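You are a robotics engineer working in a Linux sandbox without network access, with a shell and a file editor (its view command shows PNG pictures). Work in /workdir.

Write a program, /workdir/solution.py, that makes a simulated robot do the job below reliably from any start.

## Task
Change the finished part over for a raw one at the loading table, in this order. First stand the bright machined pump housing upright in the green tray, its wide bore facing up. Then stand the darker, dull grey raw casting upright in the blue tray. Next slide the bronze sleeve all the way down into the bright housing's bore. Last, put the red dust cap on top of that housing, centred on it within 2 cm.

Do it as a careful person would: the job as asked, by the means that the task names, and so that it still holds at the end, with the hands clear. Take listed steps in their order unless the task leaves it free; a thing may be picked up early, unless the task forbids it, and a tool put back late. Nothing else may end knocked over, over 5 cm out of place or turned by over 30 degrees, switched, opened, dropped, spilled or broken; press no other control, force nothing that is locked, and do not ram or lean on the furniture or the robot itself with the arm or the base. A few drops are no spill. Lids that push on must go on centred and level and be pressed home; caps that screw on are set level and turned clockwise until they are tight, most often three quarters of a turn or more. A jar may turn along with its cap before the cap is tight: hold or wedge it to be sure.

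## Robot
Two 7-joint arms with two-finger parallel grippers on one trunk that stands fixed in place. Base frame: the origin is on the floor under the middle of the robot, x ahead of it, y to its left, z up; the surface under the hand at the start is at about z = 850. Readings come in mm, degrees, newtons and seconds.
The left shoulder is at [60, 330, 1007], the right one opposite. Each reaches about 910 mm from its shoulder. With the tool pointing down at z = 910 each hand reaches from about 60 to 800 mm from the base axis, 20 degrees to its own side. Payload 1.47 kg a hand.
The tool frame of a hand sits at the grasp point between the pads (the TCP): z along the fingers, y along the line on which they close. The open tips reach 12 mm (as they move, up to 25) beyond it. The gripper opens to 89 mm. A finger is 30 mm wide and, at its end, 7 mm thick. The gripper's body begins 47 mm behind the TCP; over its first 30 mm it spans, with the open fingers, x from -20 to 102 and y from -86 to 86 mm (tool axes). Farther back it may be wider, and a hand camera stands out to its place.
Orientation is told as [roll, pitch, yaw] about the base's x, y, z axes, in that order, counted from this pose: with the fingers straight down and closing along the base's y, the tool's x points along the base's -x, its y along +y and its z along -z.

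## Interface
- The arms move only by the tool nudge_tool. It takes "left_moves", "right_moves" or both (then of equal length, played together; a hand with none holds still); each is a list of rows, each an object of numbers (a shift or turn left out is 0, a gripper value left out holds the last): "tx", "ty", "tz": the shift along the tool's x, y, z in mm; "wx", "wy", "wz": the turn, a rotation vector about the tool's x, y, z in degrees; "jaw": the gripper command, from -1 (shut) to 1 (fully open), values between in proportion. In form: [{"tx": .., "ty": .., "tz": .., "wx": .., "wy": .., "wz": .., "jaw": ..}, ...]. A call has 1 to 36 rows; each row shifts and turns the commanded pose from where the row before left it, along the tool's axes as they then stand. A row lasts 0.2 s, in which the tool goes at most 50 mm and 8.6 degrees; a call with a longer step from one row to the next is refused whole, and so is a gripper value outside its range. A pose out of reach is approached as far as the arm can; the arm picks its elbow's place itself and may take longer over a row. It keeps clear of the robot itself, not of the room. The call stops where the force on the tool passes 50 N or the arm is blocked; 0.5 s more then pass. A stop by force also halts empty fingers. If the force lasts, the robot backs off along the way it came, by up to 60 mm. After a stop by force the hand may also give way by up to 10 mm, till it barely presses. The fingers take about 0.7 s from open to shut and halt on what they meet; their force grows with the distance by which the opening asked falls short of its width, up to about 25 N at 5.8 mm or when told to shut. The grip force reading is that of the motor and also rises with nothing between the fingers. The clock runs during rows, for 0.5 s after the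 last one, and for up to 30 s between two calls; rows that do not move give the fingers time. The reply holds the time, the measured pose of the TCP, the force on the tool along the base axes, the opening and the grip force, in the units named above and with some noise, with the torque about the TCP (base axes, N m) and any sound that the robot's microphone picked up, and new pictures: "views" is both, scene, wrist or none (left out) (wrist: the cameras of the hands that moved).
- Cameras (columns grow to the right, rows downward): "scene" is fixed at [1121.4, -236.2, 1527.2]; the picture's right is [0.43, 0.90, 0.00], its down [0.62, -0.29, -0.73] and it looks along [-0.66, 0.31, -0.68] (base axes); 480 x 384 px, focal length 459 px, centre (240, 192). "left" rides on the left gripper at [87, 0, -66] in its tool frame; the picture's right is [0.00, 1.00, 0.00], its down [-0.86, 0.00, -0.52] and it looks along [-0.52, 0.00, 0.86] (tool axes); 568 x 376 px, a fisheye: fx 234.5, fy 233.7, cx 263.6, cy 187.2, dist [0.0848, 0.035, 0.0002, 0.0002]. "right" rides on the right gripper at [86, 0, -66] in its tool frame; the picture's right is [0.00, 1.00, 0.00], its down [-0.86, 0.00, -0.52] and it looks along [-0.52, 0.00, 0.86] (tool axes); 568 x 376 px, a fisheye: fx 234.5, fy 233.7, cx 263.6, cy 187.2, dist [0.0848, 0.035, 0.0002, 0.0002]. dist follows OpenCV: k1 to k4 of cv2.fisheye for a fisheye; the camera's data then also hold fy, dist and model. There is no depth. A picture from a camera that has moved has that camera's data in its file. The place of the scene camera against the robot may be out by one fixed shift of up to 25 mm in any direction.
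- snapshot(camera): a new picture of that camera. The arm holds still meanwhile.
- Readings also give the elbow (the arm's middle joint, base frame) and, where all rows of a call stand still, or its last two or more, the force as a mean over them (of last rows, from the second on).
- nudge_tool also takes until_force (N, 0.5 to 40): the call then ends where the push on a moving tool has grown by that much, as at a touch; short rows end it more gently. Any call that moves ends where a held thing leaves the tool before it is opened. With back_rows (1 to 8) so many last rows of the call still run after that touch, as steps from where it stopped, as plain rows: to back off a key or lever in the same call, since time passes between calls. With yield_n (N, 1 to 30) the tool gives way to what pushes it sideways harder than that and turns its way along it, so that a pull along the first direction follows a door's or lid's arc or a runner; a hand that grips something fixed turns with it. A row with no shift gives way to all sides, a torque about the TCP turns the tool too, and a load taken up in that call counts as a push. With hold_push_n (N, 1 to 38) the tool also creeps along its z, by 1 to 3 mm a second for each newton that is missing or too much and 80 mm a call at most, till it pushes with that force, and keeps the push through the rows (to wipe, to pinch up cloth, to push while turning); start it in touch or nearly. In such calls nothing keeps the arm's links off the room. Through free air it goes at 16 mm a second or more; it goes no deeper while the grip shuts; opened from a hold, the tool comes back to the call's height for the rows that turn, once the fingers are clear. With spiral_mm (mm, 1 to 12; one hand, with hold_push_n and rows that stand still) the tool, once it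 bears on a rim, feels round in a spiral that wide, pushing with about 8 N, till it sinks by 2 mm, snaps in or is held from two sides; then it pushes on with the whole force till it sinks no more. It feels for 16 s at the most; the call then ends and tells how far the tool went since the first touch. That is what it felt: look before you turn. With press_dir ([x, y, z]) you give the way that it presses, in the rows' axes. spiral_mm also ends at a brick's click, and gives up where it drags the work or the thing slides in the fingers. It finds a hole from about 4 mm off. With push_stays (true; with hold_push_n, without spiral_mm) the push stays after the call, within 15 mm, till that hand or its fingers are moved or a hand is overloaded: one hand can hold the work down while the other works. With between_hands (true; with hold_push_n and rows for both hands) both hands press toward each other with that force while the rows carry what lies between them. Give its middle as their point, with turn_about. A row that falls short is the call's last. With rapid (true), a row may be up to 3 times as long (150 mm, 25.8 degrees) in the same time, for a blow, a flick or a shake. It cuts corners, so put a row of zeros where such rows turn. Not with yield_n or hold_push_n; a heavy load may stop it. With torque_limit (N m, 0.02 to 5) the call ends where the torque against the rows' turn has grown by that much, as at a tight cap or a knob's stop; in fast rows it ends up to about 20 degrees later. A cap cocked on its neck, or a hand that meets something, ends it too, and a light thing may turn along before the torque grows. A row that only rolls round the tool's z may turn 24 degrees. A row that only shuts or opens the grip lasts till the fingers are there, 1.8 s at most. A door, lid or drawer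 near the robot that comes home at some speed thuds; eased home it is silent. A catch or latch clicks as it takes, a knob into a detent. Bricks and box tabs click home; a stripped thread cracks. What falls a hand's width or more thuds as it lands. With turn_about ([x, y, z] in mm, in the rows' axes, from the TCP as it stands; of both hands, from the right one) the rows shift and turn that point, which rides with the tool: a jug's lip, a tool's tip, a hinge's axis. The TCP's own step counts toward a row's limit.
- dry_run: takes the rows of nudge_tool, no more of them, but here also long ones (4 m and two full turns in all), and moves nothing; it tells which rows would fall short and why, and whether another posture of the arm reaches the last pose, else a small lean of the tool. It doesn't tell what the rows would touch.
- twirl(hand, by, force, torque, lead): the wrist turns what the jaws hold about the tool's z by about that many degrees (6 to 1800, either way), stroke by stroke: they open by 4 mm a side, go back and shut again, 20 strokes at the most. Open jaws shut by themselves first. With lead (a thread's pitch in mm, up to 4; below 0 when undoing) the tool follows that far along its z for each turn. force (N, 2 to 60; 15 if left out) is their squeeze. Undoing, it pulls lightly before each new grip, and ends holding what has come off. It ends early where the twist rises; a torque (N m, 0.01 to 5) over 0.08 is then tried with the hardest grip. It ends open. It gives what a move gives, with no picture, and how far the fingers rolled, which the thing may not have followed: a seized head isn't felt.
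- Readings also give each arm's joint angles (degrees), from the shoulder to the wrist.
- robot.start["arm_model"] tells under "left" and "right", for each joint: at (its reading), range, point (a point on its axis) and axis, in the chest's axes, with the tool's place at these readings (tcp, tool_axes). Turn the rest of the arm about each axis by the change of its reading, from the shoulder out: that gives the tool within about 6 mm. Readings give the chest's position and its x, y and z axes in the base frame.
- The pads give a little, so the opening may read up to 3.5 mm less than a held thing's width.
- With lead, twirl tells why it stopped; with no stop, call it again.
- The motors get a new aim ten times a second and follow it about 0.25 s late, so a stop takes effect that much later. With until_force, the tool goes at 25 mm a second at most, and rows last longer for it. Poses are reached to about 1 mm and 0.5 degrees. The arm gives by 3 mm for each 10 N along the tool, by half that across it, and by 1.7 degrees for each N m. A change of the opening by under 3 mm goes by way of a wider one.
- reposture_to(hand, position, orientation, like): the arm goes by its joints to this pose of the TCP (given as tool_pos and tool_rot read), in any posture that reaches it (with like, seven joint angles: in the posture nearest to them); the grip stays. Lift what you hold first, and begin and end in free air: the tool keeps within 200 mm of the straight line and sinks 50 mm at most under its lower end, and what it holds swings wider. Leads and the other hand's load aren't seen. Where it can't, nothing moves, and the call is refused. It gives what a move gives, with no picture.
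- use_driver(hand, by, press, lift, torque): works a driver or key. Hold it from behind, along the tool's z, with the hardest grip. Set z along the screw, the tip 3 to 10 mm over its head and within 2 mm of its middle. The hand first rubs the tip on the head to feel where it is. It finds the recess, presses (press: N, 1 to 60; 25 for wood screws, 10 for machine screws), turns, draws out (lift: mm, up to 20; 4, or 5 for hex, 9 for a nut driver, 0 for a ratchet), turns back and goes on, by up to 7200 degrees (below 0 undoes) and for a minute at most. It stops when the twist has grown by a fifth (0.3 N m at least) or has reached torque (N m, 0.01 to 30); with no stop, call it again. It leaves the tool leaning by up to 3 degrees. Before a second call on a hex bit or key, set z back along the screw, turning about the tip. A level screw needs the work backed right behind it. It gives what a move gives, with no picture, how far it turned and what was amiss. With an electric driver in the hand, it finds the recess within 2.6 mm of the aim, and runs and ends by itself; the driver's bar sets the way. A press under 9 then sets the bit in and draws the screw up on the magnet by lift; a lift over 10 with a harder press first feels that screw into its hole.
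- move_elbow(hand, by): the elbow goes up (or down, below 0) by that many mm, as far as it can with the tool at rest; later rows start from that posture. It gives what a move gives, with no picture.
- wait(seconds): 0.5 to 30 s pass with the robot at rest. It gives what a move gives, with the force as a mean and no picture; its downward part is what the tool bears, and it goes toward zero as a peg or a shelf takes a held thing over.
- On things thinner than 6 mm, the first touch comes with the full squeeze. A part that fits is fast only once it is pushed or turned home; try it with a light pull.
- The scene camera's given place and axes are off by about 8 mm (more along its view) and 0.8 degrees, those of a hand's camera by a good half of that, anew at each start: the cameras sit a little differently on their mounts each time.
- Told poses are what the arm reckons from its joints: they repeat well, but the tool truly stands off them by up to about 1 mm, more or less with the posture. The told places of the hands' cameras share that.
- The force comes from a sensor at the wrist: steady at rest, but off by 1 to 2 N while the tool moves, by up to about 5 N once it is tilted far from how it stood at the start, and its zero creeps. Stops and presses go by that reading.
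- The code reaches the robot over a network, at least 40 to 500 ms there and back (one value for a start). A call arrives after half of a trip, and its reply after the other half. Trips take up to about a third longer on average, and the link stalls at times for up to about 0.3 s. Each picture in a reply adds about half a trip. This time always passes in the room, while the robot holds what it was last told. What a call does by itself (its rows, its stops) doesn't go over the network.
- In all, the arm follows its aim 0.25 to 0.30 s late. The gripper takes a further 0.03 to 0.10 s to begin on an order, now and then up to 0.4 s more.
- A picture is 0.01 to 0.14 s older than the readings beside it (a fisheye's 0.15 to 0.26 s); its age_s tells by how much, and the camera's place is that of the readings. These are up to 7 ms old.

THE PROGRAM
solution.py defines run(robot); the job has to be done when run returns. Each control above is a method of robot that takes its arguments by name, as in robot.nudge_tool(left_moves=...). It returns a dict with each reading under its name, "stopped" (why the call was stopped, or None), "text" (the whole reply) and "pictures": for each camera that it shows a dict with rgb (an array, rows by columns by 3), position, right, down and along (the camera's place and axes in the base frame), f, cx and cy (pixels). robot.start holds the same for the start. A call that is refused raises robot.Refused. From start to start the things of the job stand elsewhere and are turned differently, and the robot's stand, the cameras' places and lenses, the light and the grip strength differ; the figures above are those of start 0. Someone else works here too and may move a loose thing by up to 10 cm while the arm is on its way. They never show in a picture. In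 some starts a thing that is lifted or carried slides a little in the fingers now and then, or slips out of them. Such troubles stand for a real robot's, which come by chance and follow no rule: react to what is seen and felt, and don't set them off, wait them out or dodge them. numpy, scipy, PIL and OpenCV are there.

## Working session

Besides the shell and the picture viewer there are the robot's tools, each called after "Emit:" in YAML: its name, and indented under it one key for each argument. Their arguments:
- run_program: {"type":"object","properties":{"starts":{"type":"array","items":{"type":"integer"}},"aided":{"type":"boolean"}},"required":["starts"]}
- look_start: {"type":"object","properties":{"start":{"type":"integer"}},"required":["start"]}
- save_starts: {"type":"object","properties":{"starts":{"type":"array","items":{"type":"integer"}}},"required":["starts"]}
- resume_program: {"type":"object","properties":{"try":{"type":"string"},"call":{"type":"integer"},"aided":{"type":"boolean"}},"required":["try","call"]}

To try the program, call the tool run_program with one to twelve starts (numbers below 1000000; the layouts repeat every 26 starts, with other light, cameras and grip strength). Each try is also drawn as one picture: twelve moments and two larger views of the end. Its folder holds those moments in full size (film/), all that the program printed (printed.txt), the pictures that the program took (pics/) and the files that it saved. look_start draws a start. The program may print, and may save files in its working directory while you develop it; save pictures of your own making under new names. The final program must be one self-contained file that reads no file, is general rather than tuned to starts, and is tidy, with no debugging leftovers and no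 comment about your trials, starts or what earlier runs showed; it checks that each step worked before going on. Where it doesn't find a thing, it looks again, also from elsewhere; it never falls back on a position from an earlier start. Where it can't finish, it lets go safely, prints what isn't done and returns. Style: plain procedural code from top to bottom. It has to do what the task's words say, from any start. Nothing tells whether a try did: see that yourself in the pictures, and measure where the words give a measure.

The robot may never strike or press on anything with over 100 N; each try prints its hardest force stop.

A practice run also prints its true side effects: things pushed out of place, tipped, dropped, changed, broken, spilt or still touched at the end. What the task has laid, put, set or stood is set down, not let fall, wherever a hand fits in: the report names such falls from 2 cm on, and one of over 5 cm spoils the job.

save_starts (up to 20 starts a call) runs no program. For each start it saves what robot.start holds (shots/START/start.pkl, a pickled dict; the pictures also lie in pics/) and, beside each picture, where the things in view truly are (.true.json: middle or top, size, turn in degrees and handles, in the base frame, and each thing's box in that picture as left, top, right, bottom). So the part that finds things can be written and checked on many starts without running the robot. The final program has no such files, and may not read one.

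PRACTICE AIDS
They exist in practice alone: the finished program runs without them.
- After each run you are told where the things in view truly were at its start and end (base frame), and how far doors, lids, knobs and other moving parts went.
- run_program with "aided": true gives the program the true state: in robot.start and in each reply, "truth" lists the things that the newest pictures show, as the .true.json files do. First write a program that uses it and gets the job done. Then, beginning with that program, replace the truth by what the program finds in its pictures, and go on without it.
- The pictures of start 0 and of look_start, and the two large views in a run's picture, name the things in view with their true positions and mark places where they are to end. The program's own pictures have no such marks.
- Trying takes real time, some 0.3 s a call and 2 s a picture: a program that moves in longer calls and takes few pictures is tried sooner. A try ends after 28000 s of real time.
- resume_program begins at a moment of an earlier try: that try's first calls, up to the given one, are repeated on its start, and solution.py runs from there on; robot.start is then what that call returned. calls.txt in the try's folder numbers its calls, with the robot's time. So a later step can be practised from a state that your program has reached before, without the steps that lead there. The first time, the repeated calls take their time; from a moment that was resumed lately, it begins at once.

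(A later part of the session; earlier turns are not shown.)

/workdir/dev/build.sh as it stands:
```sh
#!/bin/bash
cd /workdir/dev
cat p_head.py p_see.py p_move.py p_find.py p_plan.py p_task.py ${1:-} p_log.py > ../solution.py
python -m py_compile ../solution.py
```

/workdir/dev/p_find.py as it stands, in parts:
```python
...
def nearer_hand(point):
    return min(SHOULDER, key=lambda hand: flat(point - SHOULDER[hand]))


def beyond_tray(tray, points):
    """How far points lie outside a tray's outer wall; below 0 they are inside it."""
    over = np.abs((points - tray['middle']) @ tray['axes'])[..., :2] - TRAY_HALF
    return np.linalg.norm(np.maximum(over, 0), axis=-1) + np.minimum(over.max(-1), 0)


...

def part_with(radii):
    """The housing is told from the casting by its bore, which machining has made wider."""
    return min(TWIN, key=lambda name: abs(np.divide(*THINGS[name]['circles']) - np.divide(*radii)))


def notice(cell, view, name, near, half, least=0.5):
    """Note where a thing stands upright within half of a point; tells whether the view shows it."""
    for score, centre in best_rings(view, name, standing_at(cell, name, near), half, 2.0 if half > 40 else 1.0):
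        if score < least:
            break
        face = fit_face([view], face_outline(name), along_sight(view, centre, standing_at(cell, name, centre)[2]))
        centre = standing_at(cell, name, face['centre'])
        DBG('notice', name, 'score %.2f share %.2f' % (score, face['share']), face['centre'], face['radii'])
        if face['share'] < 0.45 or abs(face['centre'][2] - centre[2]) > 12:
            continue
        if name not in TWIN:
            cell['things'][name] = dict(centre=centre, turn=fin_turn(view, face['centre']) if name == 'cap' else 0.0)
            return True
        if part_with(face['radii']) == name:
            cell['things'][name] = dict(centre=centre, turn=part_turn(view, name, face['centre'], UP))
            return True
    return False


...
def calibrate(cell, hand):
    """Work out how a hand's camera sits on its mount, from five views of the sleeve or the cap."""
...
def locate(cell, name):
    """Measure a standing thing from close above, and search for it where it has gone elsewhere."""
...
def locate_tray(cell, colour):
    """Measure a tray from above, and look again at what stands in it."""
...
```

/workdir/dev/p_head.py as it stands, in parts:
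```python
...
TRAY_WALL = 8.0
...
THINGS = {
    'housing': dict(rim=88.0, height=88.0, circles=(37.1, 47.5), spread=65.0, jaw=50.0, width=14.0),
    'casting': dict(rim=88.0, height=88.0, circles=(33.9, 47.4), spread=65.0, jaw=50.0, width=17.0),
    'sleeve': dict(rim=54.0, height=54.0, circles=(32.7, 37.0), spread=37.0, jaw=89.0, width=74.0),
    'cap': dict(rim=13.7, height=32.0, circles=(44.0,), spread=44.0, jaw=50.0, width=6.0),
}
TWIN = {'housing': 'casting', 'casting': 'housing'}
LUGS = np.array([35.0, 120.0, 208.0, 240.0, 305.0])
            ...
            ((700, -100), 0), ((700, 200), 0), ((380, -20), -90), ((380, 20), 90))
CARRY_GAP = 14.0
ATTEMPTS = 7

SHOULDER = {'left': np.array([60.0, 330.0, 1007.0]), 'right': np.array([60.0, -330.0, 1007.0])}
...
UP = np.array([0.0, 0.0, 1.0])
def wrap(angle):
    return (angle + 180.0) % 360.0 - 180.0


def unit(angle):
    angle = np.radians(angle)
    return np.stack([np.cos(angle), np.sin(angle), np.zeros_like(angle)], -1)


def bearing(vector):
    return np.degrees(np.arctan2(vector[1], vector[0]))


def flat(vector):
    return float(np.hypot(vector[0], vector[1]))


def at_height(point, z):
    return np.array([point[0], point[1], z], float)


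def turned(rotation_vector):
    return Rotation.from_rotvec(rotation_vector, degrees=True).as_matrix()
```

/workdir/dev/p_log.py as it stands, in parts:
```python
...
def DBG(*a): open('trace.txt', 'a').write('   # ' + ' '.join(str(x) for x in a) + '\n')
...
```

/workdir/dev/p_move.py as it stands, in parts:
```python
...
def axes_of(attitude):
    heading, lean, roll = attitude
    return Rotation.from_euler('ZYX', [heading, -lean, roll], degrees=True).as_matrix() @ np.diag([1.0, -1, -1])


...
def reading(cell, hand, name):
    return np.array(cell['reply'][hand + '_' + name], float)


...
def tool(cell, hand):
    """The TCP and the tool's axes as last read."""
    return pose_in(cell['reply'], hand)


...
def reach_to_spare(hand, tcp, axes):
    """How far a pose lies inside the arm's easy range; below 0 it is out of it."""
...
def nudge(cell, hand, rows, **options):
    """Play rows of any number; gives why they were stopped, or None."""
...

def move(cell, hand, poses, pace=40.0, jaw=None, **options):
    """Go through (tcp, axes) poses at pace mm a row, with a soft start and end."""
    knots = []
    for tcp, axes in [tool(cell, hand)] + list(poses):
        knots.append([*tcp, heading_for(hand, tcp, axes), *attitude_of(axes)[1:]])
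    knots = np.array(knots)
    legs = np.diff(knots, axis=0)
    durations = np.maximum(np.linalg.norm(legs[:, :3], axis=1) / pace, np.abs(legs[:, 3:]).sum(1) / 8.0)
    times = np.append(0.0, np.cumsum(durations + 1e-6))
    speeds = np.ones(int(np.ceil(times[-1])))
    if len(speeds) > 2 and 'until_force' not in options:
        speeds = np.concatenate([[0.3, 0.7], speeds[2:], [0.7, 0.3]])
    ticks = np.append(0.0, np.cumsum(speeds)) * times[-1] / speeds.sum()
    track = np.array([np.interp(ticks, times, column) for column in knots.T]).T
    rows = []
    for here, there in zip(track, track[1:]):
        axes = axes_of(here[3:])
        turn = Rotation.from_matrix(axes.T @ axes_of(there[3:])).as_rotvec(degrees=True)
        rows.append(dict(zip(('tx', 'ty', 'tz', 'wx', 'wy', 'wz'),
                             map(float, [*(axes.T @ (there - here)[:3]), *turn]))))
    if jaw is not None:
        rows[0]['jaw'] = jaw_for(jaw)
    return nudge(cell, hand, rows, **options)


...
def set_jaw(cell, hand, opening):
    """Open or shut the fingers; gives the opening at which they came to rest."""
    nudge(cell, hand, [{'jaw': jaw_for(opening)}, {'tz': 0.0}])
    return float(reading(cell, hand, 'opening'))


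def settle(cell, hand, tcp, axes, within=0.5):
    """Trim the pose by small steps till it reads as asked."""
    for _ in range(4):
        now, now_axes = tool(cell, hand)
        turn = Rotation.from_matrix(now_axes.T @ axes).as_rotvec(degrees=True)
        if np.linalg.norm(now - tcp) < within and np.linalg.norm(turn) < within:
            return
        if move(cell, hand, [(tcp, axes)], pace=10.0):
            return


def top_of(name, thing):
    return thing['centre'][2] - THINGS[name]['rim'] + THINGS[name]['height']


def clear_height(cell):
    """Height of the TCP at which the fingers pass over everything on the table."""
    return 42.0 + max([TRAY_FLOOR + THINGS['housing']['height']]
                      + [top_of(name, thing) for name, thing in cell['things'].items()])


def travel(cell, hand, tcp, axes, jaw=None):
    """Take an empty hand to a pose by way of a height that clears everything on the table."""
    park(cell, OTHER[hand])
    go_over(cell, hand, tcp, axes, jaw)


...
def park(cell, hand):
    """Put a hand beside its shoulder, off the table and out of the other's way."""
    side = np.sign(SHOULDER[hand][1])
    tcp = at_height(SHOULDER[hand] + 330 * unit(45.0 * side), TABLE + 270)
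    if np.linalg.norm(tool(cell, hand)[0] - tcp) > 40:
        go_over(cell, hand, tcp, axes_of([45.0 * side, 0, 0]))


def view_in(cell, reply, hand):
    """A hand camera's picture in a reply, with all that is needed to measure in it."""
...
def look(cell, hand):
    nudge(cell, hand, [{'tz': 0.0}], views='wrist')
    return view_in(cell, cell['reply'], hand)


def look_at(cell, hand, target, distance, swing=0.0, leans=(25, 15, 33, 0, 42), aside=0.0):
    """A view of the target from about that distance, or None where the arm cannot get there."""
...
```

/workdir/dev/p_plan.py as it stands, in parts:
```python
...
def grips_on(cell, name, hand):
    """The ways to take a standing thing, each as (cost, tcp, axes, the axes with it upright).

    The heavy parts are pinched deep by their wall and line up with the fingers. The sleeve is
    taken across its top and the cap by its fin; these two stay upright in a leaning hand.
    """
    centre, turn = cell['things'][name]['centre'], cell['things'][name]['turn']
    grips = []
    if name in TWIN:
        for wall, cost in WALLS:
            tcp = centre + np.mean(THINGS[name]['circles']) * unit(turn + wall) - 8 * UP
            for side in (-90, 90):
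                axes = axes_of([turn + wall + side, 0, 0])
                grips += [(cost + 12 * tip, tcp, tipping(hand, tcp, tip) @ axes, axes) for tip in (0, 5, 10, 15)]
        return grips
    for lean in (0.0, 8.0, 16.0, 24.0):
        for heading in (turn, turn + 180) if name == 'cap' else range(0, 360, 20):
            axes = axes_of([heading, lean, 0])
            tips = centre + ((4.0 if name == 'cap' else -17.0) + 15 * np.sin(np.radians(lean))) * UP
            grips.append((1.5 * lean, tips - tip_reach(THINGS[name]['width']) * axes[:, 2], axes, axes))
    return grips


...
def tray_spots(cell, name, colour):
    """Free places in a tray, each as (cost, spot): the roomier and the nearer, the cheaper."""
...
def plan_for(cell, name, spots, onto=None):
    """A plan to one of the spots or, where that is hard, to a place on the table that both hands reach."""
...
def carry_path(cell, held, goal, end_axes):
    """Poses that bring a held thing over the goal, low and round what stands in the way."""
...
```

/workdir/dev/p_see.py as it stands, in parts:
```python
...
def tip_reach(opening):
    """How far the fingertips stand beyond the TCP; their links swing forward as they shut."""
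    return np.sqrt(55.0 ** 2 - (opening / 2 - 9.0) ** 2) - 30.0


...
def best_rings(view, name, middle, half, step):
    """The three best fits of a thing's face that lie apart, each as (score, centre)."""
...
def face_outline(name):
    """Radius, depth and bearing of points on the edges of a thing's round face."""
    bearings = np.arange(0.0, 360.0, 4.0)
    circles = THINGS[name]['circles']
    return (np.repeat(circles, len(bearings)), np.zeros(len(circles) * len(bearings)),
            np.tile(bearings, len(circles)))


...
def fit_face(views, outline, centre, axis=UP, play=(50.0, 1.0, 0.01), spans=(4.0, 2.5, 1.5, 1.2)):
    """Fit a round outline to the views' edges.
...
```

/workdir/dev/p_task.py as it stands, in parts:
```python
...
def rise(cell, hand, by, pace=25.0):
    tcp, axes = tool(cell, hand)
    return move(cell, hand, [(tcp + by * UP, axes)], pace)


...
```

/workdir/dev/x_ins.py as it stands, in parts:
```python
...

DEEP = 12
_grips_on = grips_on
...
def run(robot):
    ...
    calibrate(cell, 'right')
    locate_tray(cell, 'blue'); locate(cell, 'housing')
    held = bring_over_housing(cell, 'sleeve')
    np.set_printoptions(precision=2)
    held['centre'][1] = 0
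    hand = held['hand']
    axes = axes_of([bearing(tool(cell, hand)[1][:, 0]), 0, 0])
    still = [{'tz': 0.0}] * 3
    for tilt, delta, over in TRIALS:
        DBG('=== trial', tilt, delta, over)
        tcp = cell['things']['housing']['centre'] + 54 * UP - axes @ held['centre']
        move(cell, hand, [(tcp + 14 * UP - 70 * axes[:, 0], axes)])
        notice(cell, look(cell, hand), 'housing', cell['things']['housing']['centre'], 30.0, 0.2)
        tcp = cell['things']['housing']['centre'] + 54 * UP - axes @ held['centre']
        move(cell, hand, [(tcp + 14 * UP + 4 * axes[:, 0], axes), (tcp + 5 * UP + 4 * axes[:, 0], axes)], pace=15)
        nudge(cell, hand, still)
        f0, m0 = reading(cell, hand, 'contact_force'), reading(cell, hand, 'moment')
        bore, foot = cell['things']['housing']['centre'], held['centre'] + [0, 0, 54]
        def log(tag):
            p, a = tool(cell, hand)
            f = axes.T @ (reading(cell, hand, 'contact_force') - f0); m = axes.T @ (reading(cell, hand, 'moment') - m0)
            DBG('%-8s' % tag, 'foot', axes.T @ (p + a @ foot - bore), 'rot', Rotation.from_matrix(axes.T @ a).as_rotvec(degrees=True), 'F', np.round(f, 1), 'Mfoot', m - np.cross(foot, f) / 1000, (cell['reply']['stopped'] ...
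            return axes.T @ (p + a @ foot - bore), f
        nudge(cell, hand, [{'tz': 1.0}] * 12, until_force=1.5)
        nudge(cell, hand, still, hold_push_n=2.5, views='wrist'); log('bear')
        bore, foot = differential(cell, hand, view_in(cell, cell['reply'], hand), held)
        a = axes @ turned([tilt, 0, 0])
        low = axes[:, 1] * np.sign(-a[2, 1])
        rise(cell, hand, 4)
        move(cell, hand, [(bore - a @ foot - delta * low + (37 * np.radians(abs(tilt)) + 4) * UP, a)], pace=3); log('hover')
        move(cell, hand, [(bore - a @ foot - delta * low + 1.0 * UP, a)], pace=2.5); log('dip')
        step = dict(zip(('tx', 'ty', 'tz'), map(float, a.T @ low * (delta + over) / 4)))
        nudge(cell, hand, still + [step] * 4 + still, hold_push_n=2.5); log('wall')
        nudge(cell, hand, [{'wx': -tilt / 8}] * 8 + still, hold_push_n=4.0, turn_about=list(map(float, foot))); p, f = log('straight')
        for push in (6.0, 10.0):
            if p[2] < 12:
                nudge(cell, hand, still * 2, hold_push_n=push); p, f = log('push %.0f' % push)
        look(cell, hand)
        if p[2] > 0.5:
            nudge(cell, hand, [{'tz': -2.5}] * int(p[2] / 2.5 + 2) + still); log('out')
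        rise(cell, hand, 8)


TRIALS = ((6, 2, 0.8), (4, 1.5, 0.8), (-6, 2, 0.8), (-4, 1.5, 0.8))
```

```bash
cd /workdir/dev; grep -E '^   #|TRUE bronze|TRUE mach' ../runs/014_start0/trace.txt | cut -c1-190 | tail -n +17
```

```text
   # notice housing score 0.61 share 0.84 [548.2 -69.8 942.4] [37.2 47.5]
   # === trial 6 2 0.8
      TRUE bronze sleeve ([490.0, -110.0, 983.0], -18.0, 0)
   # notice housing score 0.61 share 0.84 [548.26 -69.94 942.45] [37.16 47.48]
      TRUE bronze sleeve ([552.0, -68.0, 969.0], -18.0, 0)
   # bear     foot [ 4.83  0.03 -0.1 ] rot [0.1 0.2 0.1] F [ 0.2  1.4 -6.2] Mfoot [0.15 0.07 0.01] 
   # H [547.32 -70.33] [47.7] 0.97 S-tcp [ 0.14  0.49 42.5 ] [36.97] 0.96 T-tcp [ -0.04   0.41 -11.83] 0.82
   # hover    foot [-0.24 -1.37 -6.86] rot [ 5.7  -0.2   0.01] F [-0.3 -0.5  0.1] Mfoot [-0.09  0.07  0.02] 
   # dip      foot [ 0.14 -2.63 -0.91] rot [ 6.4   0.1  -0.01] F [-0.  -0.1 -0.2] Mfoot [-0.03  0.01  0.01] 
   # wall     foot [ 0.39 -0.01  1.09] rot [6.4  0.11 0.09] F [ 0.1 -0.4 -2. ] Mfoot [-0.   -0.01  0.03] 
   # straight foot [0.33 0.05 8.2 ] rot [0.4 0.  0.1] F [0.6 0.3 0.2] Mfoot [-0.    0.03 -0.01] 
   # push 6   foot [ 0.46 -0.04 20.6 ] rot [0.4 0.1 0.1] F [ 1.   0.6 -1.1] Mfoot [ 0.   -0.04  0.  ] 
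      TRUE bronze sleeve ([547.0, -70.0, 948.0], -18.0, 0)
   # out      foot [-0.22 -0.22 -4.5 ] rot [0.4 0.  0.1] F [-0.1 -0.4  0.2] Mfoot [-0.08  0.02  0.01] 
   # === trial 4 1.5 0.8
      TRUE bronze sleeve ([490.0, -110.0, 983.0], -18.0, 0)
   # notice housing score 0.61 share 0.84 [547.49 -69.99 942.46] [37.15 47.49]
      TRUE bronze sleeve ([551.0, -68.0, 969.0], -18.0, 0)
   # bear     foot [ 4.77  0.44 -0.2 ] rot [ 0.1 -0.1  0. ] F [-0.9  0.4 -5.7] Mfoot [ 0.11  0.03 -0.07] 
   # H [546.74 -70.31] [47.71] 0.99 S-tcp [ 0.35  0.4  42.6 ] [36.97] 0.98 T-tcp [  0.03   0.3  -11.73] 0.84
   # hover    foot [-0.5  -3.11 -5.27] rot [ 3.9  0.  -0. ] F [-0.  -0.1  0.6] Mfoot [-0.    0.02 -0.01] 
   # dip      foot [-0.44 -0.75 -1.47] rot [ 3.9  0.  -0. ] F [-0.2 -0.9 -1.1] Mfoot [-0.02  0.01  0.01] 
   # wall     foot [ 0.37 -0.47 -0.89] rot [ 4.3 -0.  -0.1] F [ 1.4 -3.8 -2.4] Mfoot [-0.1   0.01  0.03] 
   # straight foot [0.39 0.27 0.  ] rot [ 0.6  0.1 -0.3] F [-0.  -2.9 -4. ] Mfoot [0.09 0.09 0.  ] 
   # push 6   foot [0.39 0.27 0.  ] rot [ 0.6  0.1 -0.3] F [-0.2 -2.9 -5.2] Mfoot [0.09 0.04 0.  ] 
   # push 10  foot [0.69 0.6  0.4 ] rot [ 0.8  0.3 -0.3] F [-1.  -2.  -9.3] Mfoot [ 0.27  0.08 -0.07] 
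      TRUE machined pump housing ([544.0, -72.0, 898.0], -90.0, 0)
      TRUE bronze sleeve ([548.0, -70.0, 967.0], -18.0, 4)
   # === trial -6 2 0.8
      TRUE machined pump housing ([542.0, -74.0, 898.0], -90.0, 0)
      TRUE bronze sleeve ([490.0, -110.0, 986.0], -18.0, 4)
   # notice housing score 0.64 share 0.86 [546.27 -72.67 942.31] [37.15 47.48]
      TRUE bronze sleeve ([550.0, -71.0, 969.0], -18.0, 0)
   # bear     foot [ 4.76  0.4  -0.1 ] rot [-0.   0.4  0.4] F [-0.5 -0.1 -2.4] Mfoot [-0.07  0.04  0.02] 
   # H [545.41 -73.15] [47.68] 1.00 S-tcp [ 0.21  0.41 42.5 ] [36.92] 0.98 T-tcp [  0.35   0.45 -11.77] 0.81
   # hover    foot [-0.43  2.75 -8.54] rot [-5.6 -0.1 -0. ] F [-0.1  0.  -0.1] Mfoot [ 0.02  0.02 -0.  ] 
   # dip      foot [ 0.2   2.17 -0.47] rot [-6.    0.09  0.11] F [-0.5 -0.1  0.2] Mfoot [-0.02  0.11 -0.01] 
   # wall     foot [0.37 0.92 0.8 ] rot [-6.3   0.09  0.11] F [-0.9  2.7 -3. ] Mfoot [ 0.02  0.09 -0.01] 
   # straight foot [ 0.05 -0.05  5.5 ] rot [-0.3 -0.2 -0.1] F [-0.9  1.2 -2.9] Mfoot [ 0.03  0.04 -0.02] 
   # push 6   foot [ 0.23  0.13 17.  ] rot [-0.2 -0.2 -0.1] F [0.9 0.9 0.2] Mfoot [ 0.03  0.   -0.02] 
      TRUE bronze sleeve ([545.0, -73.0, 952.0], -18.0, 0)
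   # out      foot [ 0.33 -0.1  -4.2 ] rot [-0.3 -0.2 -0.1] F [-0.2 -0.   0.4] Mfoot [-0.01  0.04  0.01] 
   # === trial -4 1.5 0.8
      TRUE bronze sleeve ([488.0, -113.0, 982.0], -18.0, 0)
   # notice housing score 0.61 share 0.85 [546.17 -72.8  942.31] [37.14 47.48]
      TRUE bronze sleeve ([549.0, -71.0, 969.0], -18.0, 0)
   # bear     foot [ 4.54 -0.13 -0.3 ] rot [ 0.   0.1 -0.1] F [-0.3 -0.3 -6.7] Mfoot [-0.07 -0.05  0.  ] 
   # H [544.97 -73.09] [47.73] 0.99 S-tcp [ 0.21  0.35 42.7 ] [36.98] 1.00 T-tcp [  0.04   0.29 -11.7 ] 0.87
   # hover    foot [-0.11  2.13 -6.02] rot [-3.9  0.1  0. ] F [0.1 0.4 0. ] Mfoot [ 0.08 -0.01 -0.  ] 
   # dip      foot [-0.27  1.16 -1.52] rot [-3.8   0.2   0.01] F [ 0.8 -0.1 -2.8] Mfoot [ 0.02 -0.08  0.02] 
   # wall     foot [-0.52  0.92 -1.34] rot [-4.2   0.19  0.21] F [ 1.6  2.7 -2.3] Mfoot [ 0.05 -0.07 -0.02] 
   # straight foot [-0.43  0.82 -0.01] rot [-0.7  0.2  0.4] F [-0.4  2.3 -5.4] Mfoot [-0.18  0.    0.02] 
   # push 6   foot [-0.45  0.74 -0.01] rot [-0.7  0.1  0.4] F [-1.   2.5 -5.3] Mfoot [-0.15  0.08  0.02] 
   # push 10  foot [ 0.09  0.39 -0.01] rot [-0.6  0.4  0.4] F [ -1.    1.9 -10.7] Mfoot [-0.14 -0.01  0.02] 
      TRUE bronze sleeve ([544.0, -73.0, 969.0], -18.0, 1)
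```

```bash
cd /workdir/dev; python - <<'EOF'
s=open('x_ins.py').read()
s=s.replace('DEEP = 12','DEEP = 0')
s=s.replace('for tilt, delta, over in TRIALS:','for tilt, delta, over, ex in TRIALS:').replace("DBG('=== trial', tilt, delta, over)","DBG('=== trial', tilt, delta, over, ex)")
s=s.replace("        rise(cell, hand, 4)\n","        rise(cell, hand, 4)\n        aim = bore + ex * axes[:, 0]\n").replace("[(bore - a @ foot","[(aim - a @ foot")
s=s.replace("; log('hover')","").replace("; log('bear')","")
s=s.replace("; log('out')","")
s=s[:s.index('TRIALS = ')]+'TRIALS = ((8, 2.5, 0.8, 0), (-8, 2.5, 0.8, 0), (6, 2, 0.8, 0), (-6, 2, 0.8, 0), (8, 2.5, 0.8, 0.8), (-8, 2.5, 0.8, -0.8), (10, 3, 0.8, 0), (8, 2.5, 0.8, -1.4), (-8, 2.5, 0.8, 1.4))\n'
open('x_ins.py','w').write(s)
EOF
./build.sh x_ins.py
```

```text
(no output)
```

Emit:
run_program:
  starts: [0]
  aided: true

```text
start 0: the program ran to its end; ended at 369 s after 169 calls; force stops 0; side effects: sleeve is still touched; picture: runs/015_start0/film.png
truly, at the start (base frame, mm): machined pump housing middle [544.0, -71.0, 898.0], turned -90.0 degrees; green parts tray top [630.0, 225.0, 854.0], turned -90.0 degrees; raw casting middle [557.0, 294.0, 898.0], turned -90.0 degrees; blue parts tray top [587.0, -110.0, 854.0], turned -90.0 degrees; bronze sleeve middle [381.0, -125.0, 877.0], turned 87.0 degrees; No 1 housing's bore top [547.0, -70.0, 888.0], turned -96.0 degrees; dust cap middle [376.0, 195.0, 866.0], turned -178.0 degrees; sponge middle [430.0, 400.0, 866.0]; parts tray middle [587.0, -110.0, 867.0], turned -90.0 degrees; parts tray middle [630.0, 225.0, 867.0], turned -90.0 degrees; left table drawer middle [482.0, 190.0, 726.0], slid to 0.0 (shut 0.0, open 320.0)
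truly, at the end (base frame, mm): machined pump housing middle [542.0, -74.0, 898.0], turned -91.0 degrees; green parts tray top [630.0, 225.0, 854.0], turned -90.0 degrees; raw casting middle [557.0, 294.0, 898.0], turned -90.0 degrees; blue parts tray top [587.0, -110.0, 854.0], turned -90.0 degrees; bronze sleeve middle [544.0, -72.0, 970.0], turned -18.0 degrees; dust cap middle [376.0, 195.0, 866.0], turned -178.0 degrees; parts tray middle [587.0, -110.0, 867.0], turned -90.0 degrees; chip brush middle [450.0, 550.0, 859.0], turned -90.0 degrees; sponge middle [430.0, 400.0, 866.0]; parts tray middle [630.0, 225.0, 867.0], turned -90.0 degrees; hex key middle [650.0, -385.0, 852.0], turned -78.0 degrees; left table drawer middle [482.0, 190.0, 726.0], slid to 0.0 (shut 0.0, open 320.0)
truly, parts that move: left table drawer slides from 0 (shut) to 320 (open) mm: 0 at the start, 0 to 0 on the way, 0 at the end; right table drawer slides from 0 (shut) to 320 (open) mm: 0 at the start, 0 to 0 on the way, 0 at the end
```

```bash
cd /workdir/dev; grep -E '^   #' ../runs/015_start0/trace.txt | grep -v notice | cut -c1-150 | tail -n +4
```

```text
   # === trial 8 2.5 0.8 0
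   # H [547.19 -70.35] [47.71] 0.96 S-tcp [-0.33  0.4  54.2 ] [36.96] 1.00 T-tcp [-0.51  0.26 -0.24] 0.76
   # dip      foot [-0.42 -2.23 -1.06] rot [ 7.9   0.1  -0.01] F [-0.6  0.3  0. ] Mfoot [0.03 0.13 0.01] 
   # wall     foot [ 0.   -0.32  1.23] rot [ 8.    0.1  -0.01] F [ 0.8 -0.6 -1.6] Mfoot [-0.01  0.1   0.03] 
   # straight foot [-0.44  0.27  4.4 ] rot [ 0.4 -0.2 -0.1] F [-0.9  0.6 -3. ] Mfoot [ 0.01  0.06 -0.01] 
   # push 6   foot [-0.18  0.08  8.3 ] rot [ 0.4 -0.2 -0.1] F [ 0.8  0.3 -4.2] Mfoot [-0.    0.02 -0.01] 
   # push 10  foot [ 0.12  0.11 20.8 ] rot [ 0.2 -0.  -0.1] F [ 2.4  1.6 -1.5] Mfoot [ 0.02 -0.02 -0.01] 
   # === trial -8 2.5 0.8 0
   # H [545.76 -70.67] [47.72] 0.99 S-tcp [-0.28  0.31 54.3 ] [36.95] 1.00 T-tcp [-0.4   0.21 -0.18] 0.76
   # dip      foot [-0.26  2.31 -1.57] rot [-8.   -0.01  0.1 ] F [-0.2 -0.  -0.7] Mfoot [ 0.    0.04 -0.01] 
   # wall     foot [0.33 0.77 1.43] rot [-8.   -0.01  0.1 ] F [ 0.8  2.2 -3.8] Mfoot [ 0.04 -0.06 -0.04] 
   # straight foot [ 0.08 -0.34  5.  ] rot [-0.1 -0.1 -0.2] F [ 0.2  1.3 -1.3] Mfoot [-0.04 -0.06  0.01] 
   # push 6   foot [ 0.28 -0.14 14.1 ] rot [-0.1  0.  -0.1] F [ 0.3  0.3 -1.6] Mfoot [ 0.03 -0.01  0.01] 
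   # === trial 6 2 0.8 0
   # H [545.42 -70.48] [47.7] 0.99 S-tcp [ 0.    0.36 54.3 ] [36.97] 0.98 T-tcp [-0.74  0.14  0.22] 0.75
   # dip      foot [-0.26 -1.46 -0.38] rot [ 6.2   0.29 -0.12] F [ 1.7  0.1 -0.3] Mfoot [-0.02  0.   -0.01] 
   # wall     foot [-0.85 -0.12  1.51] rot [ 6.3   0.09 -0.21] F [-0.9 -2.4 -2.3] Mfoot [-0.04  0.01  0.01] 
   # straight foot [-0.46  0.41  3.3 ] rot [ 0.2  0.1 -0.1] F [-0.3 -0.6 -3.7] Mfoot [0.01 0.03 0.01] 
   # push 6   foot [0.14 0.49 5.3 ] rot [ 0.1  0.2 -0.1] F [ 1.3 -0.2 -3.8] Mfoot [-0.   -0.03 -0.02] 
   # push 10  foot [-0.16  0.5  20.2 ] rot [ 0.2  0.1 -0.1] F [ 2.1 -0.1  0.2] Mfoot [-0.01 -0.02 -0.02] 
   # === trial -6 2 0.8 0
   # H [545.32 -71.1 ] [47.69] 0.97 S-tcp [-0.02  0.18 54.3 ] [36.94] 0.96 T-tcp [-0.47  0.11 -0.02] 0.82
   # dip      foot [-0.35  1.68 -1.03] rot [-6.1 -0.  -0. ] F [-0.1  0.   0.5] Mfoot [ 0.02  0.02 -0.  ] 
   # wall     foot [-0.84  0.31  1.15] rot [-6.3  0.  -0. ] F [-1.5  2.5 -2.3] Mfoot [ 0.    0.1  -0.01] 
   # straight foot [ 0.02 -0.41  7.9 ] rot [ 0.2 -0.1 -0.1] F [ 0.1  0.7 -0.4] Mfoot [0.   0.08 0.  ] 
   # push 6   foot [ 0.06 -0.43 25.3 ] rot [ 0.2 -0.2 -0.1] F [-0.4 -0.5  0.4] Mfoot [-0.1   0.07  0.01] 
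   # === trial 8 2.5 0.8 0.8
   # H [545.32 -70.86] [47.66] 0.94 S-tcp [-0.01  0.27 54.5 ] [36.99] 1.00 T-tcp [-0.92  0.16  0.59] 0.80
   # dip      foot [ 0.8  -1.56 -1.59] rot [ 8.   -0.01 -0.2 ] F [-1.   0.  -0.2] Mfoot [0.04 0.13 0.02] 
   # wall     foot [ 0.54 -0.3   1.1 ] rot [ 8.1   0.08 -0.31] F [-0.5 -2.6 -3.3] Mfoot [-0.06  0.01 -0.  ] 
   # straight foot [1.34 0.41 3.2 ] rot [0.  0.  0.2] F [ 1.4 -1.5 -2.6] Mfoot [0.04 0.08 0.01] 
   # push 6   foot [ 0.29  0.72 21.9 ] rot [ 0.  -0.1  0.3] F [-0.1 -0.4  0.1] Mfoot [0.02 0.05 0.01] 
   # === trial -8 2.5 0.8 -0.8
   # H [545.5 -71.3] [47.71] 0.99 S-tcp [ 0.02  0.05 54.7 ] [36.96] 1.00 T-tcp [-0.24  0.17  0.28] 0.79
   # dip      foot [-1.3   2.75 -2.21] rot [-7.8   0.4   0.03] F [ 1.6 -0.1 -1.3] Mfoot [ 0.01 -0.08  0.01] 
   # wall     foot [-1.31  0.91 -1.64] rot [-8.    0.31 -0.08] F [ 2.3  2.5 -2.6] Mfoot [ 0.08 -0.13 -0.05] 
   # straight foot [-1.58 -0.31  0.1 ] rot [-0.1  0.3  0.1] F [ 1.   1.3 -5.2] Mfoot [-0.02 -0.07 -0.02] 
   # push 6   foot [-1.59 -0.26  0.1 ] rot [-0.1  0.2  0.1] F [ 0.4  0.5 -7.3] Mfoot [-0.03 -0.11  0.  ] 
   # push 10  foot [-0.42 -0.43  0.1 ] rot [-0.1  0.4  0.1] F [  0.2   0.5 -10.7] Mfoot [-0.   -0.02  0.  ] 
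   # === trial 10 3 0.8 0
   # H [544.98 -71.25] [47.69] 0.97 S-tcp [-0.11  0.15 54.6 ] [36.96] 1.00 T-tcp [-0.22  0.13  0.1 ] 0.79
   # dip      foot [ 0.06 -2.48 -0.99] rot [ 9.9   0.39 -0.13] F [ 0.1 -0.1 -0.3] Mfoot [-0.02 -0.01  0.01] 
   # wall     foot [ 0.32 -0.61  1.18] rot [10.1   0.5  -0.04] F [ 2.8 -0.9 -3.1] Mfoot [-0.01 -0.12  0.03] 
   # straight foot [-0.34  0.28  8.7 ] rot [ 0.2  0.1 -0. ] F [-0.1 -0.1 -0.8] Mfoot [-0.02 -0.01 -0.  ] 
   # push 6   foot [-0.03  0.37 20.9 ] rot [ 0.2  0.1 -0. ] F [ 0.4 -0.2 -1. ] Mfoot [-0.07 -0.04  0.  ] 
   # === trial 8 2.5 0.8 -1.4
   # H [544.92 -72.06] [47.74] 0.99 S-tcp [-0.07  0.12 54.6 ] [36.98] 1.00 T-tcp [-0.54  0.18  0.39] 0.81
   # dip      foot [-1.22 -2.58 -2.95] rot [8.3  0.42 0.27] F [ 2.2 -1.1 -3.1] Mfoot [-0.06 -0.02  0.03] 
   # wall     foot [-0.49 -0.94 -2.47] rot [8.4  0.42 0.27] F [ 3.  -2.4 -4.4] Mfoot [-0.06 -0.04  0.07] 
   # straight foot [-0.78 -0.59  0.1 ] rot [ 0.2  0.3 -0. ] F [ 2.2 -2.5 -4.7] Mfoot [-0.12 -0.1   0.03] 
   # push 6   foot [-0.81 -0.53  0.1 ] rot [ 0.1  0.5 -0. ] F [ 3.1 -2.2 -7.4] Mfoot [-0.12 -0.11  0.02] 
   # push 10  foot [-0.69 -0.48  0.1 ] rot [ 0.2  0.6 -0. ] F [  1.2  -2.4 -11.4] Mfoot [-0.06 -0.07  0.01] 
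   # === trial -8 2.5 0.8 1.4
   # H [544.14 -73.82] [47.67] 0.99 S-tcp [-0.17  0.31 54.5 ] [36.97] 1.00 T-tcp [-0.4   0.3   0.27] 0.87
   # dip      foot [ 1.6   2.3  -2.36] rot [-7.9   0.19  0.21] F [-0.6  0.5 -1. ] Mfoot [0.02 0.06 0.01] 
   # wall     foot [ 1.    1.79 -2.19] rot [-8.1   0.07  0.41] F [-2.9  2.4 -4.2] Mfoot [0.   0.13 0.07] 
   # straight foot [ 1.54  0.43 -0.1 ] rot [-0.3 -0.2  0.2] F [-3.   1.3 -3.9] Mfoot [-0.13  0.13  0.01] 
   # push 6   foot [ 1.69  0.35 -0.1 ] rot [-0.3 -0.1  0.2] F [-4.1  1.8 -6.5] Mfoot [-0.09  0.18 -0.  ] 
   # push 10  foot [ 1.97  0.31 -0.1 ] rot [-0.2  0.1  0.1] F [ -4.9   0.2 -10.7] Mfoot [-0.11  0.21  0.02] 
```

```bash
cd /workdir/dev; cp p_task.py old_task.py; cat > p_task.py <<'EOF'


# ---------------------------------------------------------------- handling

def rise(cell, hand, by, pace=25.0):
    tcp, axes = tool(cell, hand)
    return move(cell, hand, [(tcp + by * UP, axes)], pace)


def let_go(cell, hand, opening):
    """Open the fingers and lift them clear."""
    set_jaw(cell, hand, opening)
    rise(cell, hand, max(clear_height(cell) - tool(cell, hand)[0][2], 5.0))


def still_held(cell, held):
    """Tells whether a thing is still in the fingers, and notes where it has slid in them."""
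    view = look(cell, held['hand'])
    if reading(cell, held['hand'], 'opening') < THINGS[held['name']]['width'] - 4.5:
        return False
    tcp, axes = tool(cell, held['hand'])
    centre, axis = tcp + axes @ held['centre'], axes @ held['axis']
    fits = [fit_face([view], face_outline(held['name']), centre - slide * axis, axis, (3, 3, 4))
            for slide in (0, 3, 6, 9, 12, 16, 20)]
    face = max(fits, key=lambda fit: fit['share'])
    DBG('held', held['name'], np.array([f['share'] * 10 for f in fits]), 'moved', face['centre'] - centre, 'tilt', np.degrees(face['axis'][:2]), 'at', face['centre'])
    if face['share'] > 0.45 and (np.linalg.norm(face['centre'] - centre) > 3 or flat(face['axis'] - axis) > 0.05):
        held.update(centre=axes.T @ (face['centre'] - tcp), axis=axes.T @ face['axis'])
    return True


def pick_up(cell, plan):
    """Take a thing as planned and lift it a little; gives how it is held, or None."""
    name, hand, axes = plan['name'], plan['hand'], plan['axes']
    opening, before = THINGS[name]['jaw'], cell['things'][name]
    hover = top_of(name, before) + 12 + tip_reach(opening) + 15 * abs(axes[2, 0])
    travel(cell, hand, at_height(plan['tcp'], hover), axes, jaw=opening)
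    if not notice(cell, look(cell, hand), name, before['centre'], 20.0, 0.2):
        return None
    centre = cell['things'][name]['centre']
    cell['things'][name]['turn'] = before['turn']
    if flat(centre - before['centre']) > 8:
        return None
    tcp = plan['tcp'] + centre - plan['origin']
    if move(cell, hand, [(at_height(tcp, hover), axes), (tcp, axes)], pace=4.0, until_force=7.0):
        let_go(cell, hand, opening)
        return None
    tcp, axes = tool(cell, hand)
    held = dict(plan, centre=axes.T @ (centre - tcp), axis=plan['upright'].T @ UP)
    if name == 'sleeve':
        held['centre'][1] = 0.0
    width = set_jaw(cell, hand, 0.0)
    if not -4.5 < width - THINGS[name]['width'] < (22 if name in TWIN else 3):
        let_go(cell, hand, opening)
        return None
    if rise(cell, hand, 15.0, pace=5.0) or not still_held(cell, held):
        let_go(cell, hand, opening)
        return None
    return held


def carry(cell, held, goal, end_axes):
    """Bring a held thing over the goal; tells whether it is still in the fingers."""
    poses = carry_path(cell, held, goal, end_axes)
    stopped = move(cell, held['hand'], poses, pace=22.0)
    if not stopped and still_held(cell, held):
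        return True
    print('The %s did not get there: %s' % (held['name'], stopped))
    let_go(cell, held['hand'], THINGS[held['name']]['jaw'])
    del cell['things'][held['name']]
    return False


def pose_for(held, goal):
    """The pose, near the planned one, at which a held thing stands as planned with its face at the goal."""
    axes = turned(np.degrees(np.cross(held['end_axes'] @ held['axis'], held['end_axis']))) @ held['end_axes']
    return goal - axes @ held['centre'], axes


def lower(cell, held, goal, force=4.0):
    """Lower a held thing toward a goal till it bears; gives how far above the goal it stopped."""
    hand = held['hand']
    tcp, axes = pose_for(held, goal)
    move(cell, hand, [(at_height(tcp, tool(cell, hand)[0][2]), axes)], pace=20.0)
    move(cell, hand, [(tcp - 10 * UP, axes)], pace=2.5, until_force=force)
    return tool(cell, hand)[0][2] - tcp[2]


def put_back(cell, held):
    """Stand a held thing where it was taken from."""
    name = held['name']
    held = dict(held, end_axes=held['axes'], end_axis=held['axes'] @ held['upright'].T @ UP)
    rise(cell, held['hand'], 15.0, pace=5.0)
    if carry(cell, held, held['origin'], held['end_axes']):
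        lower(cell, held, held['origin'])
        let_go(cell, held['hand'], THINGS[name]['jaw'])


def transfer(cell, plan):
    """Take a thing to the planned spot and set it down, or back where something is in the way."""
    name = plan['name']
    held = pick_up(cell, plan)
    if held is None or not carry(cell, held, plan['goal'], plan['end_axes']):
        return
    short = lower(cell, held, plan['goal'])
    DBG('lowered', name, 'short %.1f' % short)
    if short > 20:
        put_back(cell, held)
        return
    let_go(cell, held['hand'], THINGS[name]['jaw'])
    cell['things'][name]['centre'] = plan['spot']


def bring_to_housing(cell, name):
    """Fetch the sleeve or the cap and hold it beside the housing's top; gives how it is held, or None."""
    if not locate(cell, name):
        return None
    above = THINGS[name]['rim'] * UP
    plan = plan_for(cell, name, [(0.0, cell['things']['housing']['centre'] + above)], 'housing')
    if plan is None or plan['halfway']:
        if plan:
            transfer(cell, plan)
        return None
    held = pick_up(cell, plan)
    back = 70 * unit(bearing(plan['end_axes'][:, 0]))
    if held is None or not carry(cell, held, plan['spot'] - back, plan['end_axes']):
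        return None
    view = view_in(cell, cell['reply'], held['hand'])
    if not any(notice(cell, view, 'housing', plan['spot'], half, 0.2) for half in (30.0, 110.0)):
        put_back(cell, held)
        return None
    return held


# ---------------------------------------------------------------- the sleeve

def bear_down(cell, held, force, rows=(), rest=3, **options):
    """Push along a held thing's axis with this force while the rows play."""
    nudge(cell, held['hand'], list(rows) + [{'tz': 0.0}] * rest, hold_push_n=force,
          press_dir=[-float(part) for part in held['axis']], **options)


def measure_on_face(cell, held):
    """Rest the sleeve on the housing, a little toward the camera, and measure both in one picture.

    The camera's errors are then the same for both. Gives the bore's centre and, in the tool's
    axes, the middle of the sleeve's foot; None where the picture does not show them.
    """
    hand, housing = held['hand'], cell['things']['housing']
    heading = bearing(held['end_axes'][:, 0])
    if abs(lower(cell, held, housing['centre'] + 4 * unit(heading) + 54 * UP, force=1.5)) > 8:
        return None
    bear_down(cell, held, 2.5, views='wrist')
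    view = view_in(cell, cell['reply'], hand)
    tcp, axes = tool(cell, hand)
    foot = at_height(tcp + axes @ (held['centre'] - 54 * held['axis']), housing['centre'][2])
    flange = heading + np.arange(-100.0, 101.0, 2.0)
    flange = flange[np.abs(wrap(flange[:, None] - LUGS - housing['turn'])).min(1) > 9]
    in_sight = np.degrees(np.arccos(37.0 / max(flat(view['position'] - foot), 42.0))) - 8
    edge = heading + np.arange(-in_sight, in_sight, 2.0)
    bore, foot = (fit_face([view], (np.full(len(arc), radius), np.zeros(len(arc)), arc), centre, play=(50, 0.01, 0.01))
                  for arc, radius, centre in ((flange, 47.6, housing['centre']), (edge, 36.9, foot)))
    DBG('on face', 'H', bore['centre'], bore['radii'], '%.2f' % bore['share'], 'S', axes.T @ (foot['centre'] - tcp), foot['radii'], '%.2f' % foot['share'], 'expected', held['centre'] - 54 * held['axis'])
    if min(bore['share'], foot['share']) < 0.6:
        return None
    return bore['centre'], axes.T @ (foot['centre'] - tcp)


def foot_at(cell, held, foot):
    tcp, axes = tool(cell, held['hand'])
    return tcp + axes @ foot


def start_in_bore(cell, held, bore, foot):
    """Dip the tilted sleeve's low edge into the bore, draw it against the wall and straighten it.

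    The fit is closer than the arm can aim; this way the bore's own edge centres the sleeve.
    """
    hand, level = held['hand'], pose_for(held, bore)[1]
    ahead = unit(bearing(level[:, 0]))
    tilt = max((ENTRY_TILT * ahead, -ENTRY_TILT * ahead),
               key=lambda tilt: reach_to_spare(hand, bore - turned(tilt) @ level @ foot, turned(tilt) @ level))
    axes, low = turned(tilt) @ level, np.cross(tilt, UP) / ENTRY_TILT
    for _ in range(4):
        dipped = bore - axes @ foot - 3.0 * low + UP
        rise(cell, hand, 9.0, pace=3.0)
        move(cell, hand, [(dipped + 9 * UP, axes)], pace=3.0)
        nudge(cell, hand, [{'tz': 0.0}] * 3)
        free = reading(cell, hand, 'contact_force')
        move(cell, hand, [(dipped, axes)], pace=3.0)
        DBG('dip', (foot_at(cell, held, foot) - bore) @ np.array([ahead, low, UP]).T)
        bear_down(cell, held, 2.5, [{'tz': 0.0}] * 3 + [row_of(axes, 0.95 * low)] * 4)
        off, push = foot_at(cell, held, foot) - bore, reading(cell, hand, 'contact_force') - free
        DBG('wall', off @ np.array([ahead, low, UP]).T, 'F', push @ np.array([ahead, low, UP]).T)
        if off[2] < 0.3:
            bear_down(cell, held, 4.0, [row_of(axes, turn=-tilt / 10)] * 10, turn_about=[float(part) for part in foot])
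            bear_down(cell, held, 6.0)
            DBG('straight', (foot_at(cell, held, foot) - bore) @ np.array([ahead, low, UP]).T, 'F', (reading(cell, hand, 'contact_force') - free) @ np.array([ahead, low, UP]).T)
            if foot_at(cell, held, foot)[2] < bore[2] - 2.0:
                return True
        bore = bore + (off @ ahead + np.clip(push @ ahead, -1.1, 1.1)) * ahead
    return False


def slide_down(cell, held, foot):
    """Push the started sleeve on till the fingertips meet the housing, then let go of it."""
    for _ in range(5):
        before = foot_at(cell, held, foot)
        bear_down(cell, held, 10.0, rest=8)
        DBG('slid', foot_at(cell, held, foot), 'F', reading(cell, held['hand'], 'contact_force'))
        if before[2] - foot_at(cell, held, foot)[2] < 1.0:
            break
    nudge(cell, held['hand'], [row_of(tool(cell, held['hand'])[1], 3.0 * UP)])
    let_go(cell, held['hand'], THINGS['sleeve']['jaw'])


def on_housing(cell, name, rises):
    """Look at the housing from above for the sleeve or the cap at about these heights over its face."""
    centre = cell['things']['housing']['centre']
    view = look_at(cell, nearer_hand(centre), centre + rises[0] * UP, 170.0)
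    if view is None:
        return None
    faces = []
    for height in rises:
        score, found = best_rings(view, name, centre + height * UP, 30.0, 1.0)[0]
        if score > 0.3:
            faces.append(fit_face([view], face_outline(name), found, play=(50, 8, 1.0)))
    face = max(faces, key=lambda face: face['share'], default=None)
    DBG('on housing', name, face and (face['centre'] - centre, np.degrees(face['axis'][:2]), face['share']))
    return face if face and face['share'] > 0.45 else None


def press_home(cell, plan, swing):
    """Press on the sleeve's rim with both fingertips; gives how far above the housing's face they stopped."""
    hand, centre = plan['hand'], cell['things']['housing']['centre']
    axes = turned(swing * UP) @ plan['end_axes']
    tcp = centre - (tip_reach(60.0) * axes[:, 2]) + 15 * abs(axes[2, 0]) * UP
    travel(cell, hand, at_height(tcp, clear_height(cell)), axes, jaw=60.0)
    move(cell, hand, [(tcp - 4 * UP, axes)], pace=4.0, until_force=10.0)
    short = tool(cell, hand)[0][2] - tcp[2]
    DBG('pressed home %.1f' % short)
    rise(cell, hand, 20.0)
    return short


# ---------------------------------------------------------------- the job

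def stands_in(cell, name, colour):
    return beyond_tray(cell['trays'][colour], cell['things'][name]['centre']) < -TRAY_WALL - 45


def stand_in_tray(cell, name, colour):
    """Stand a part upright in a tray, by way of the table where one hand cannot do it alone."""
    for _ in range(ATTEMPTS):
        if not (locate_tray(cell, colour) and locate(cell, name)):
            return False
        if stands_in(cell, name, colour):
            return True
        plan = plan_for(cell, name, tray_spots(cell, name, colour))
        if plan is None:
            return False
        transfer(cell, plan)
    return False


def fit_sleeve(cell):
    for _ in range(ATTEMPTS):
        if not locate(cell, 'housing'):
            return False
        held = bring_to_housing(cell, 'sleeve')
        if held is None:
            continue
        measured = measure_on_face(cell, held)
        if measured is None or not start_in_bore(cell, held, *measured):
            put_back(cell, held)
            continue
        slide_down(cell, held, measured[1])
        cell['things']['sleeve']['centre'] = cell['things']['housing']['centre']
        on_housing(cell, 'sleeve', (0, 10, 20, 30, 40, 50))
        press_home(cell, held, 0.0)
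        on_housing(cell, 'sleeve', (0, 10, 20, 30, 40, 50))
        return True
    return False


def fit_cap(cell):
    for _ in range(ATTEMPTS):
        if not locate(cell, 'housing'):
            return False
        held = bring_to_housing(cell, 'cap')
        if held is None:
            continue
        goal = cell['things']['housing']['centre'] + THINGS['cap']['rim'] * UP
        short = lower(cell, held, goal, force=3.0)
        DBG('cap short %.1f' % short)
        cell['things']['cap']['centre'] = goal
        let_go(cell, held['hand'], THINGS['cap']['jaw'])
        on_housing(cell, 'cap', (14, 8, 20))
        return True
    return False


def run(robot):
    cell = dict(robot=robot, reply=robot.start, mount={}, things={}, trays={})
    for hand in ('right', 'left'):
        calibrate(cell, hand)
    done = (stand_in_tray(cell, 'housing', 'green') and stand_in_tray(cell, 'casting', 'blue')
            and fit_sleeve(cell) and fit_cap(cell))
    for hand in SHOULDER:
        park(cell, hand)
    print('done', done)
EOF
python - <<'EOF'
import re
s=open('p_head.py').read()
s=s.replace("CARRY_GAP = 14.0\n","CARRY_GAP = 14.0\nENTRY_TILT = 10.0\n")
open('p_head.py','w').write(s)
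s=open('p_move.py').read()
a=s.index("def settle("); b=s.index("def top_of(")
s=s[:a]+s[b:]
s=s.replace('''def move(cell, hand, poses''','''def row_of(axes, shift=np.zeros(3), turn=np.zeros(3)):
    """The row that makes a shift and a turn, both given in the base frame, for a tool with these axes."""
    return dict(zip(('tx', 'ty', 'tz', 'wx', 'wy', 'wz'), map(float, [*(axes.T @ shift), *(axes.T @ turn)])))


def move(cell, hand, poses''')
s=s.replace('''        turn = Rotation.from_matrix(axes.T @ axes_of(there[3:])).as_rotvec(degrees=True)
        rows.append(dict(zip(('tx', 'ty', 'tz', 'wx', 'wy', 'wz'),
                             map(float, [*(axes.T @ (there - here)[:3]), *turn]))))
''','''        turn = Rotation.from_matrix(axes_of(there[3:]) @ axes.T).as_rotvec(degrees=True)
        rows.append(row_of(axes, (there - here)[:3], turn))
''')
open('p_move.py','w').write(s)
s=open('p_find.py').read()
a=s.index("def part_with("); b=s.index("def notice(")
s=s[:a]+s[b:]
s=s.replace("        if part_with(face['radii']) == name:\n","        if face['share'] > fit_face([view], face_outline(TWIN[name]), face['centre'])['share']:\n")
s=s.replace('''    """Note where a thing stands upright within half of a point; tells whether the view shows it."""
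''','''    """Note where a thing stands upright within half of a point; tells whether the view shows it.

    The housing is told from the casting by its bore, which machining has made wider.
    """
''')
open('p_find.py','w').write(s)
s=open('p_plan.py').read()
s=s.replace("(4.0 if name == 'cap' else -17.0)","(3.0 if name == 'cap' else -28.0)")
open('p_plan.py','w').write(s)
EOF
./build.sh
```

```text
(no output)
```

Emit:
run_program:
  starts: [0]
  aided: true

```text
start 0: the program ran to its end; ended at 325 s after 126 calls; force stops 0; side effects: none; picture: runs/016_start0/film.png
truly, at the start (base frame, mm): machined pump housing middle [544.0, -71.0, 898.0], turned -90.0 degrees; green parts tray top [630.0, 225.0, 854.0], turned -90.0 degrees; raw casting middle [557.0, 294.0, 898.0], turned -90.0 degrees; blue parts tray top [587.0, -110.0, 854.0], turned -90.0 degrees; bronze sleeve middle [381.0, -125.0, 877.0], turned 87.0 degrees; No 1 housing's bore top [547.0, -70.0, 888.0], turned -96.0 degrees; dust cap middle [376.0, 195.0, 866.0], turned -178.0 degrees; sponge middle [430.0, 400.0, 866.0]; parts tray middle [587.0, -110.0, 867.0], turned -90.0 degrees; parts tray middle [630.0, 225.0, 867.0], turned -90.0 degrees; left table drawer middle [482.0, 190.0, 726.0], slid to 0.0 (shut 0.0, open 320.0)
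truly, at the end (base frame, mm): machined pump housing middle [676.0, 171.0, 898.0], turned -75.0 degrees; green parts tray top [630.0, 225.0, 854.0], turned -90.0 degrees; raw casting middle [556.0, -74.0, 898.0], turned -90.0 degrees; blue parts tray top [587.0, -110.0, 854.0], turned -90.0 degrees; bronze sleeve middle [679.0, 172.0, 917.0], turned 87.0 degrees; No 1 housing's bore top [679.0, 172.0, 888.0], turned -81.0 degrees; dust cap middle [679.0, 171.0, 960.0], turned 167.0 degrees; chip brush middle [450.0, 550.0, 859.0], turned -90.0 degrees; sponge middle [430.0, 400.0, 866.0]; pin gauge middle [665.0, -575.0, 893.0], turned -90.0 degrees; pin gauge middle [665.0, -543.0, 893.0], turned -90.0 degrees; pin gauge middle [665.0, -511.0, 893.0], turned -90.0 degrees; right table drawer middle [482.0, -460.0, 726.0], slid to 0.0 (shut 0.0, open 320.0)
truly, parts that move: left table drawer slides from 0 (shut) to 320 (open) mm: 0 at the start, 0 to 0 on the way, 0 at the end; right table drawer slides from 0 (shut) to 320 (open) mm: 0 at the start, 0 to 0 on the way, 0 at the end
done True
```

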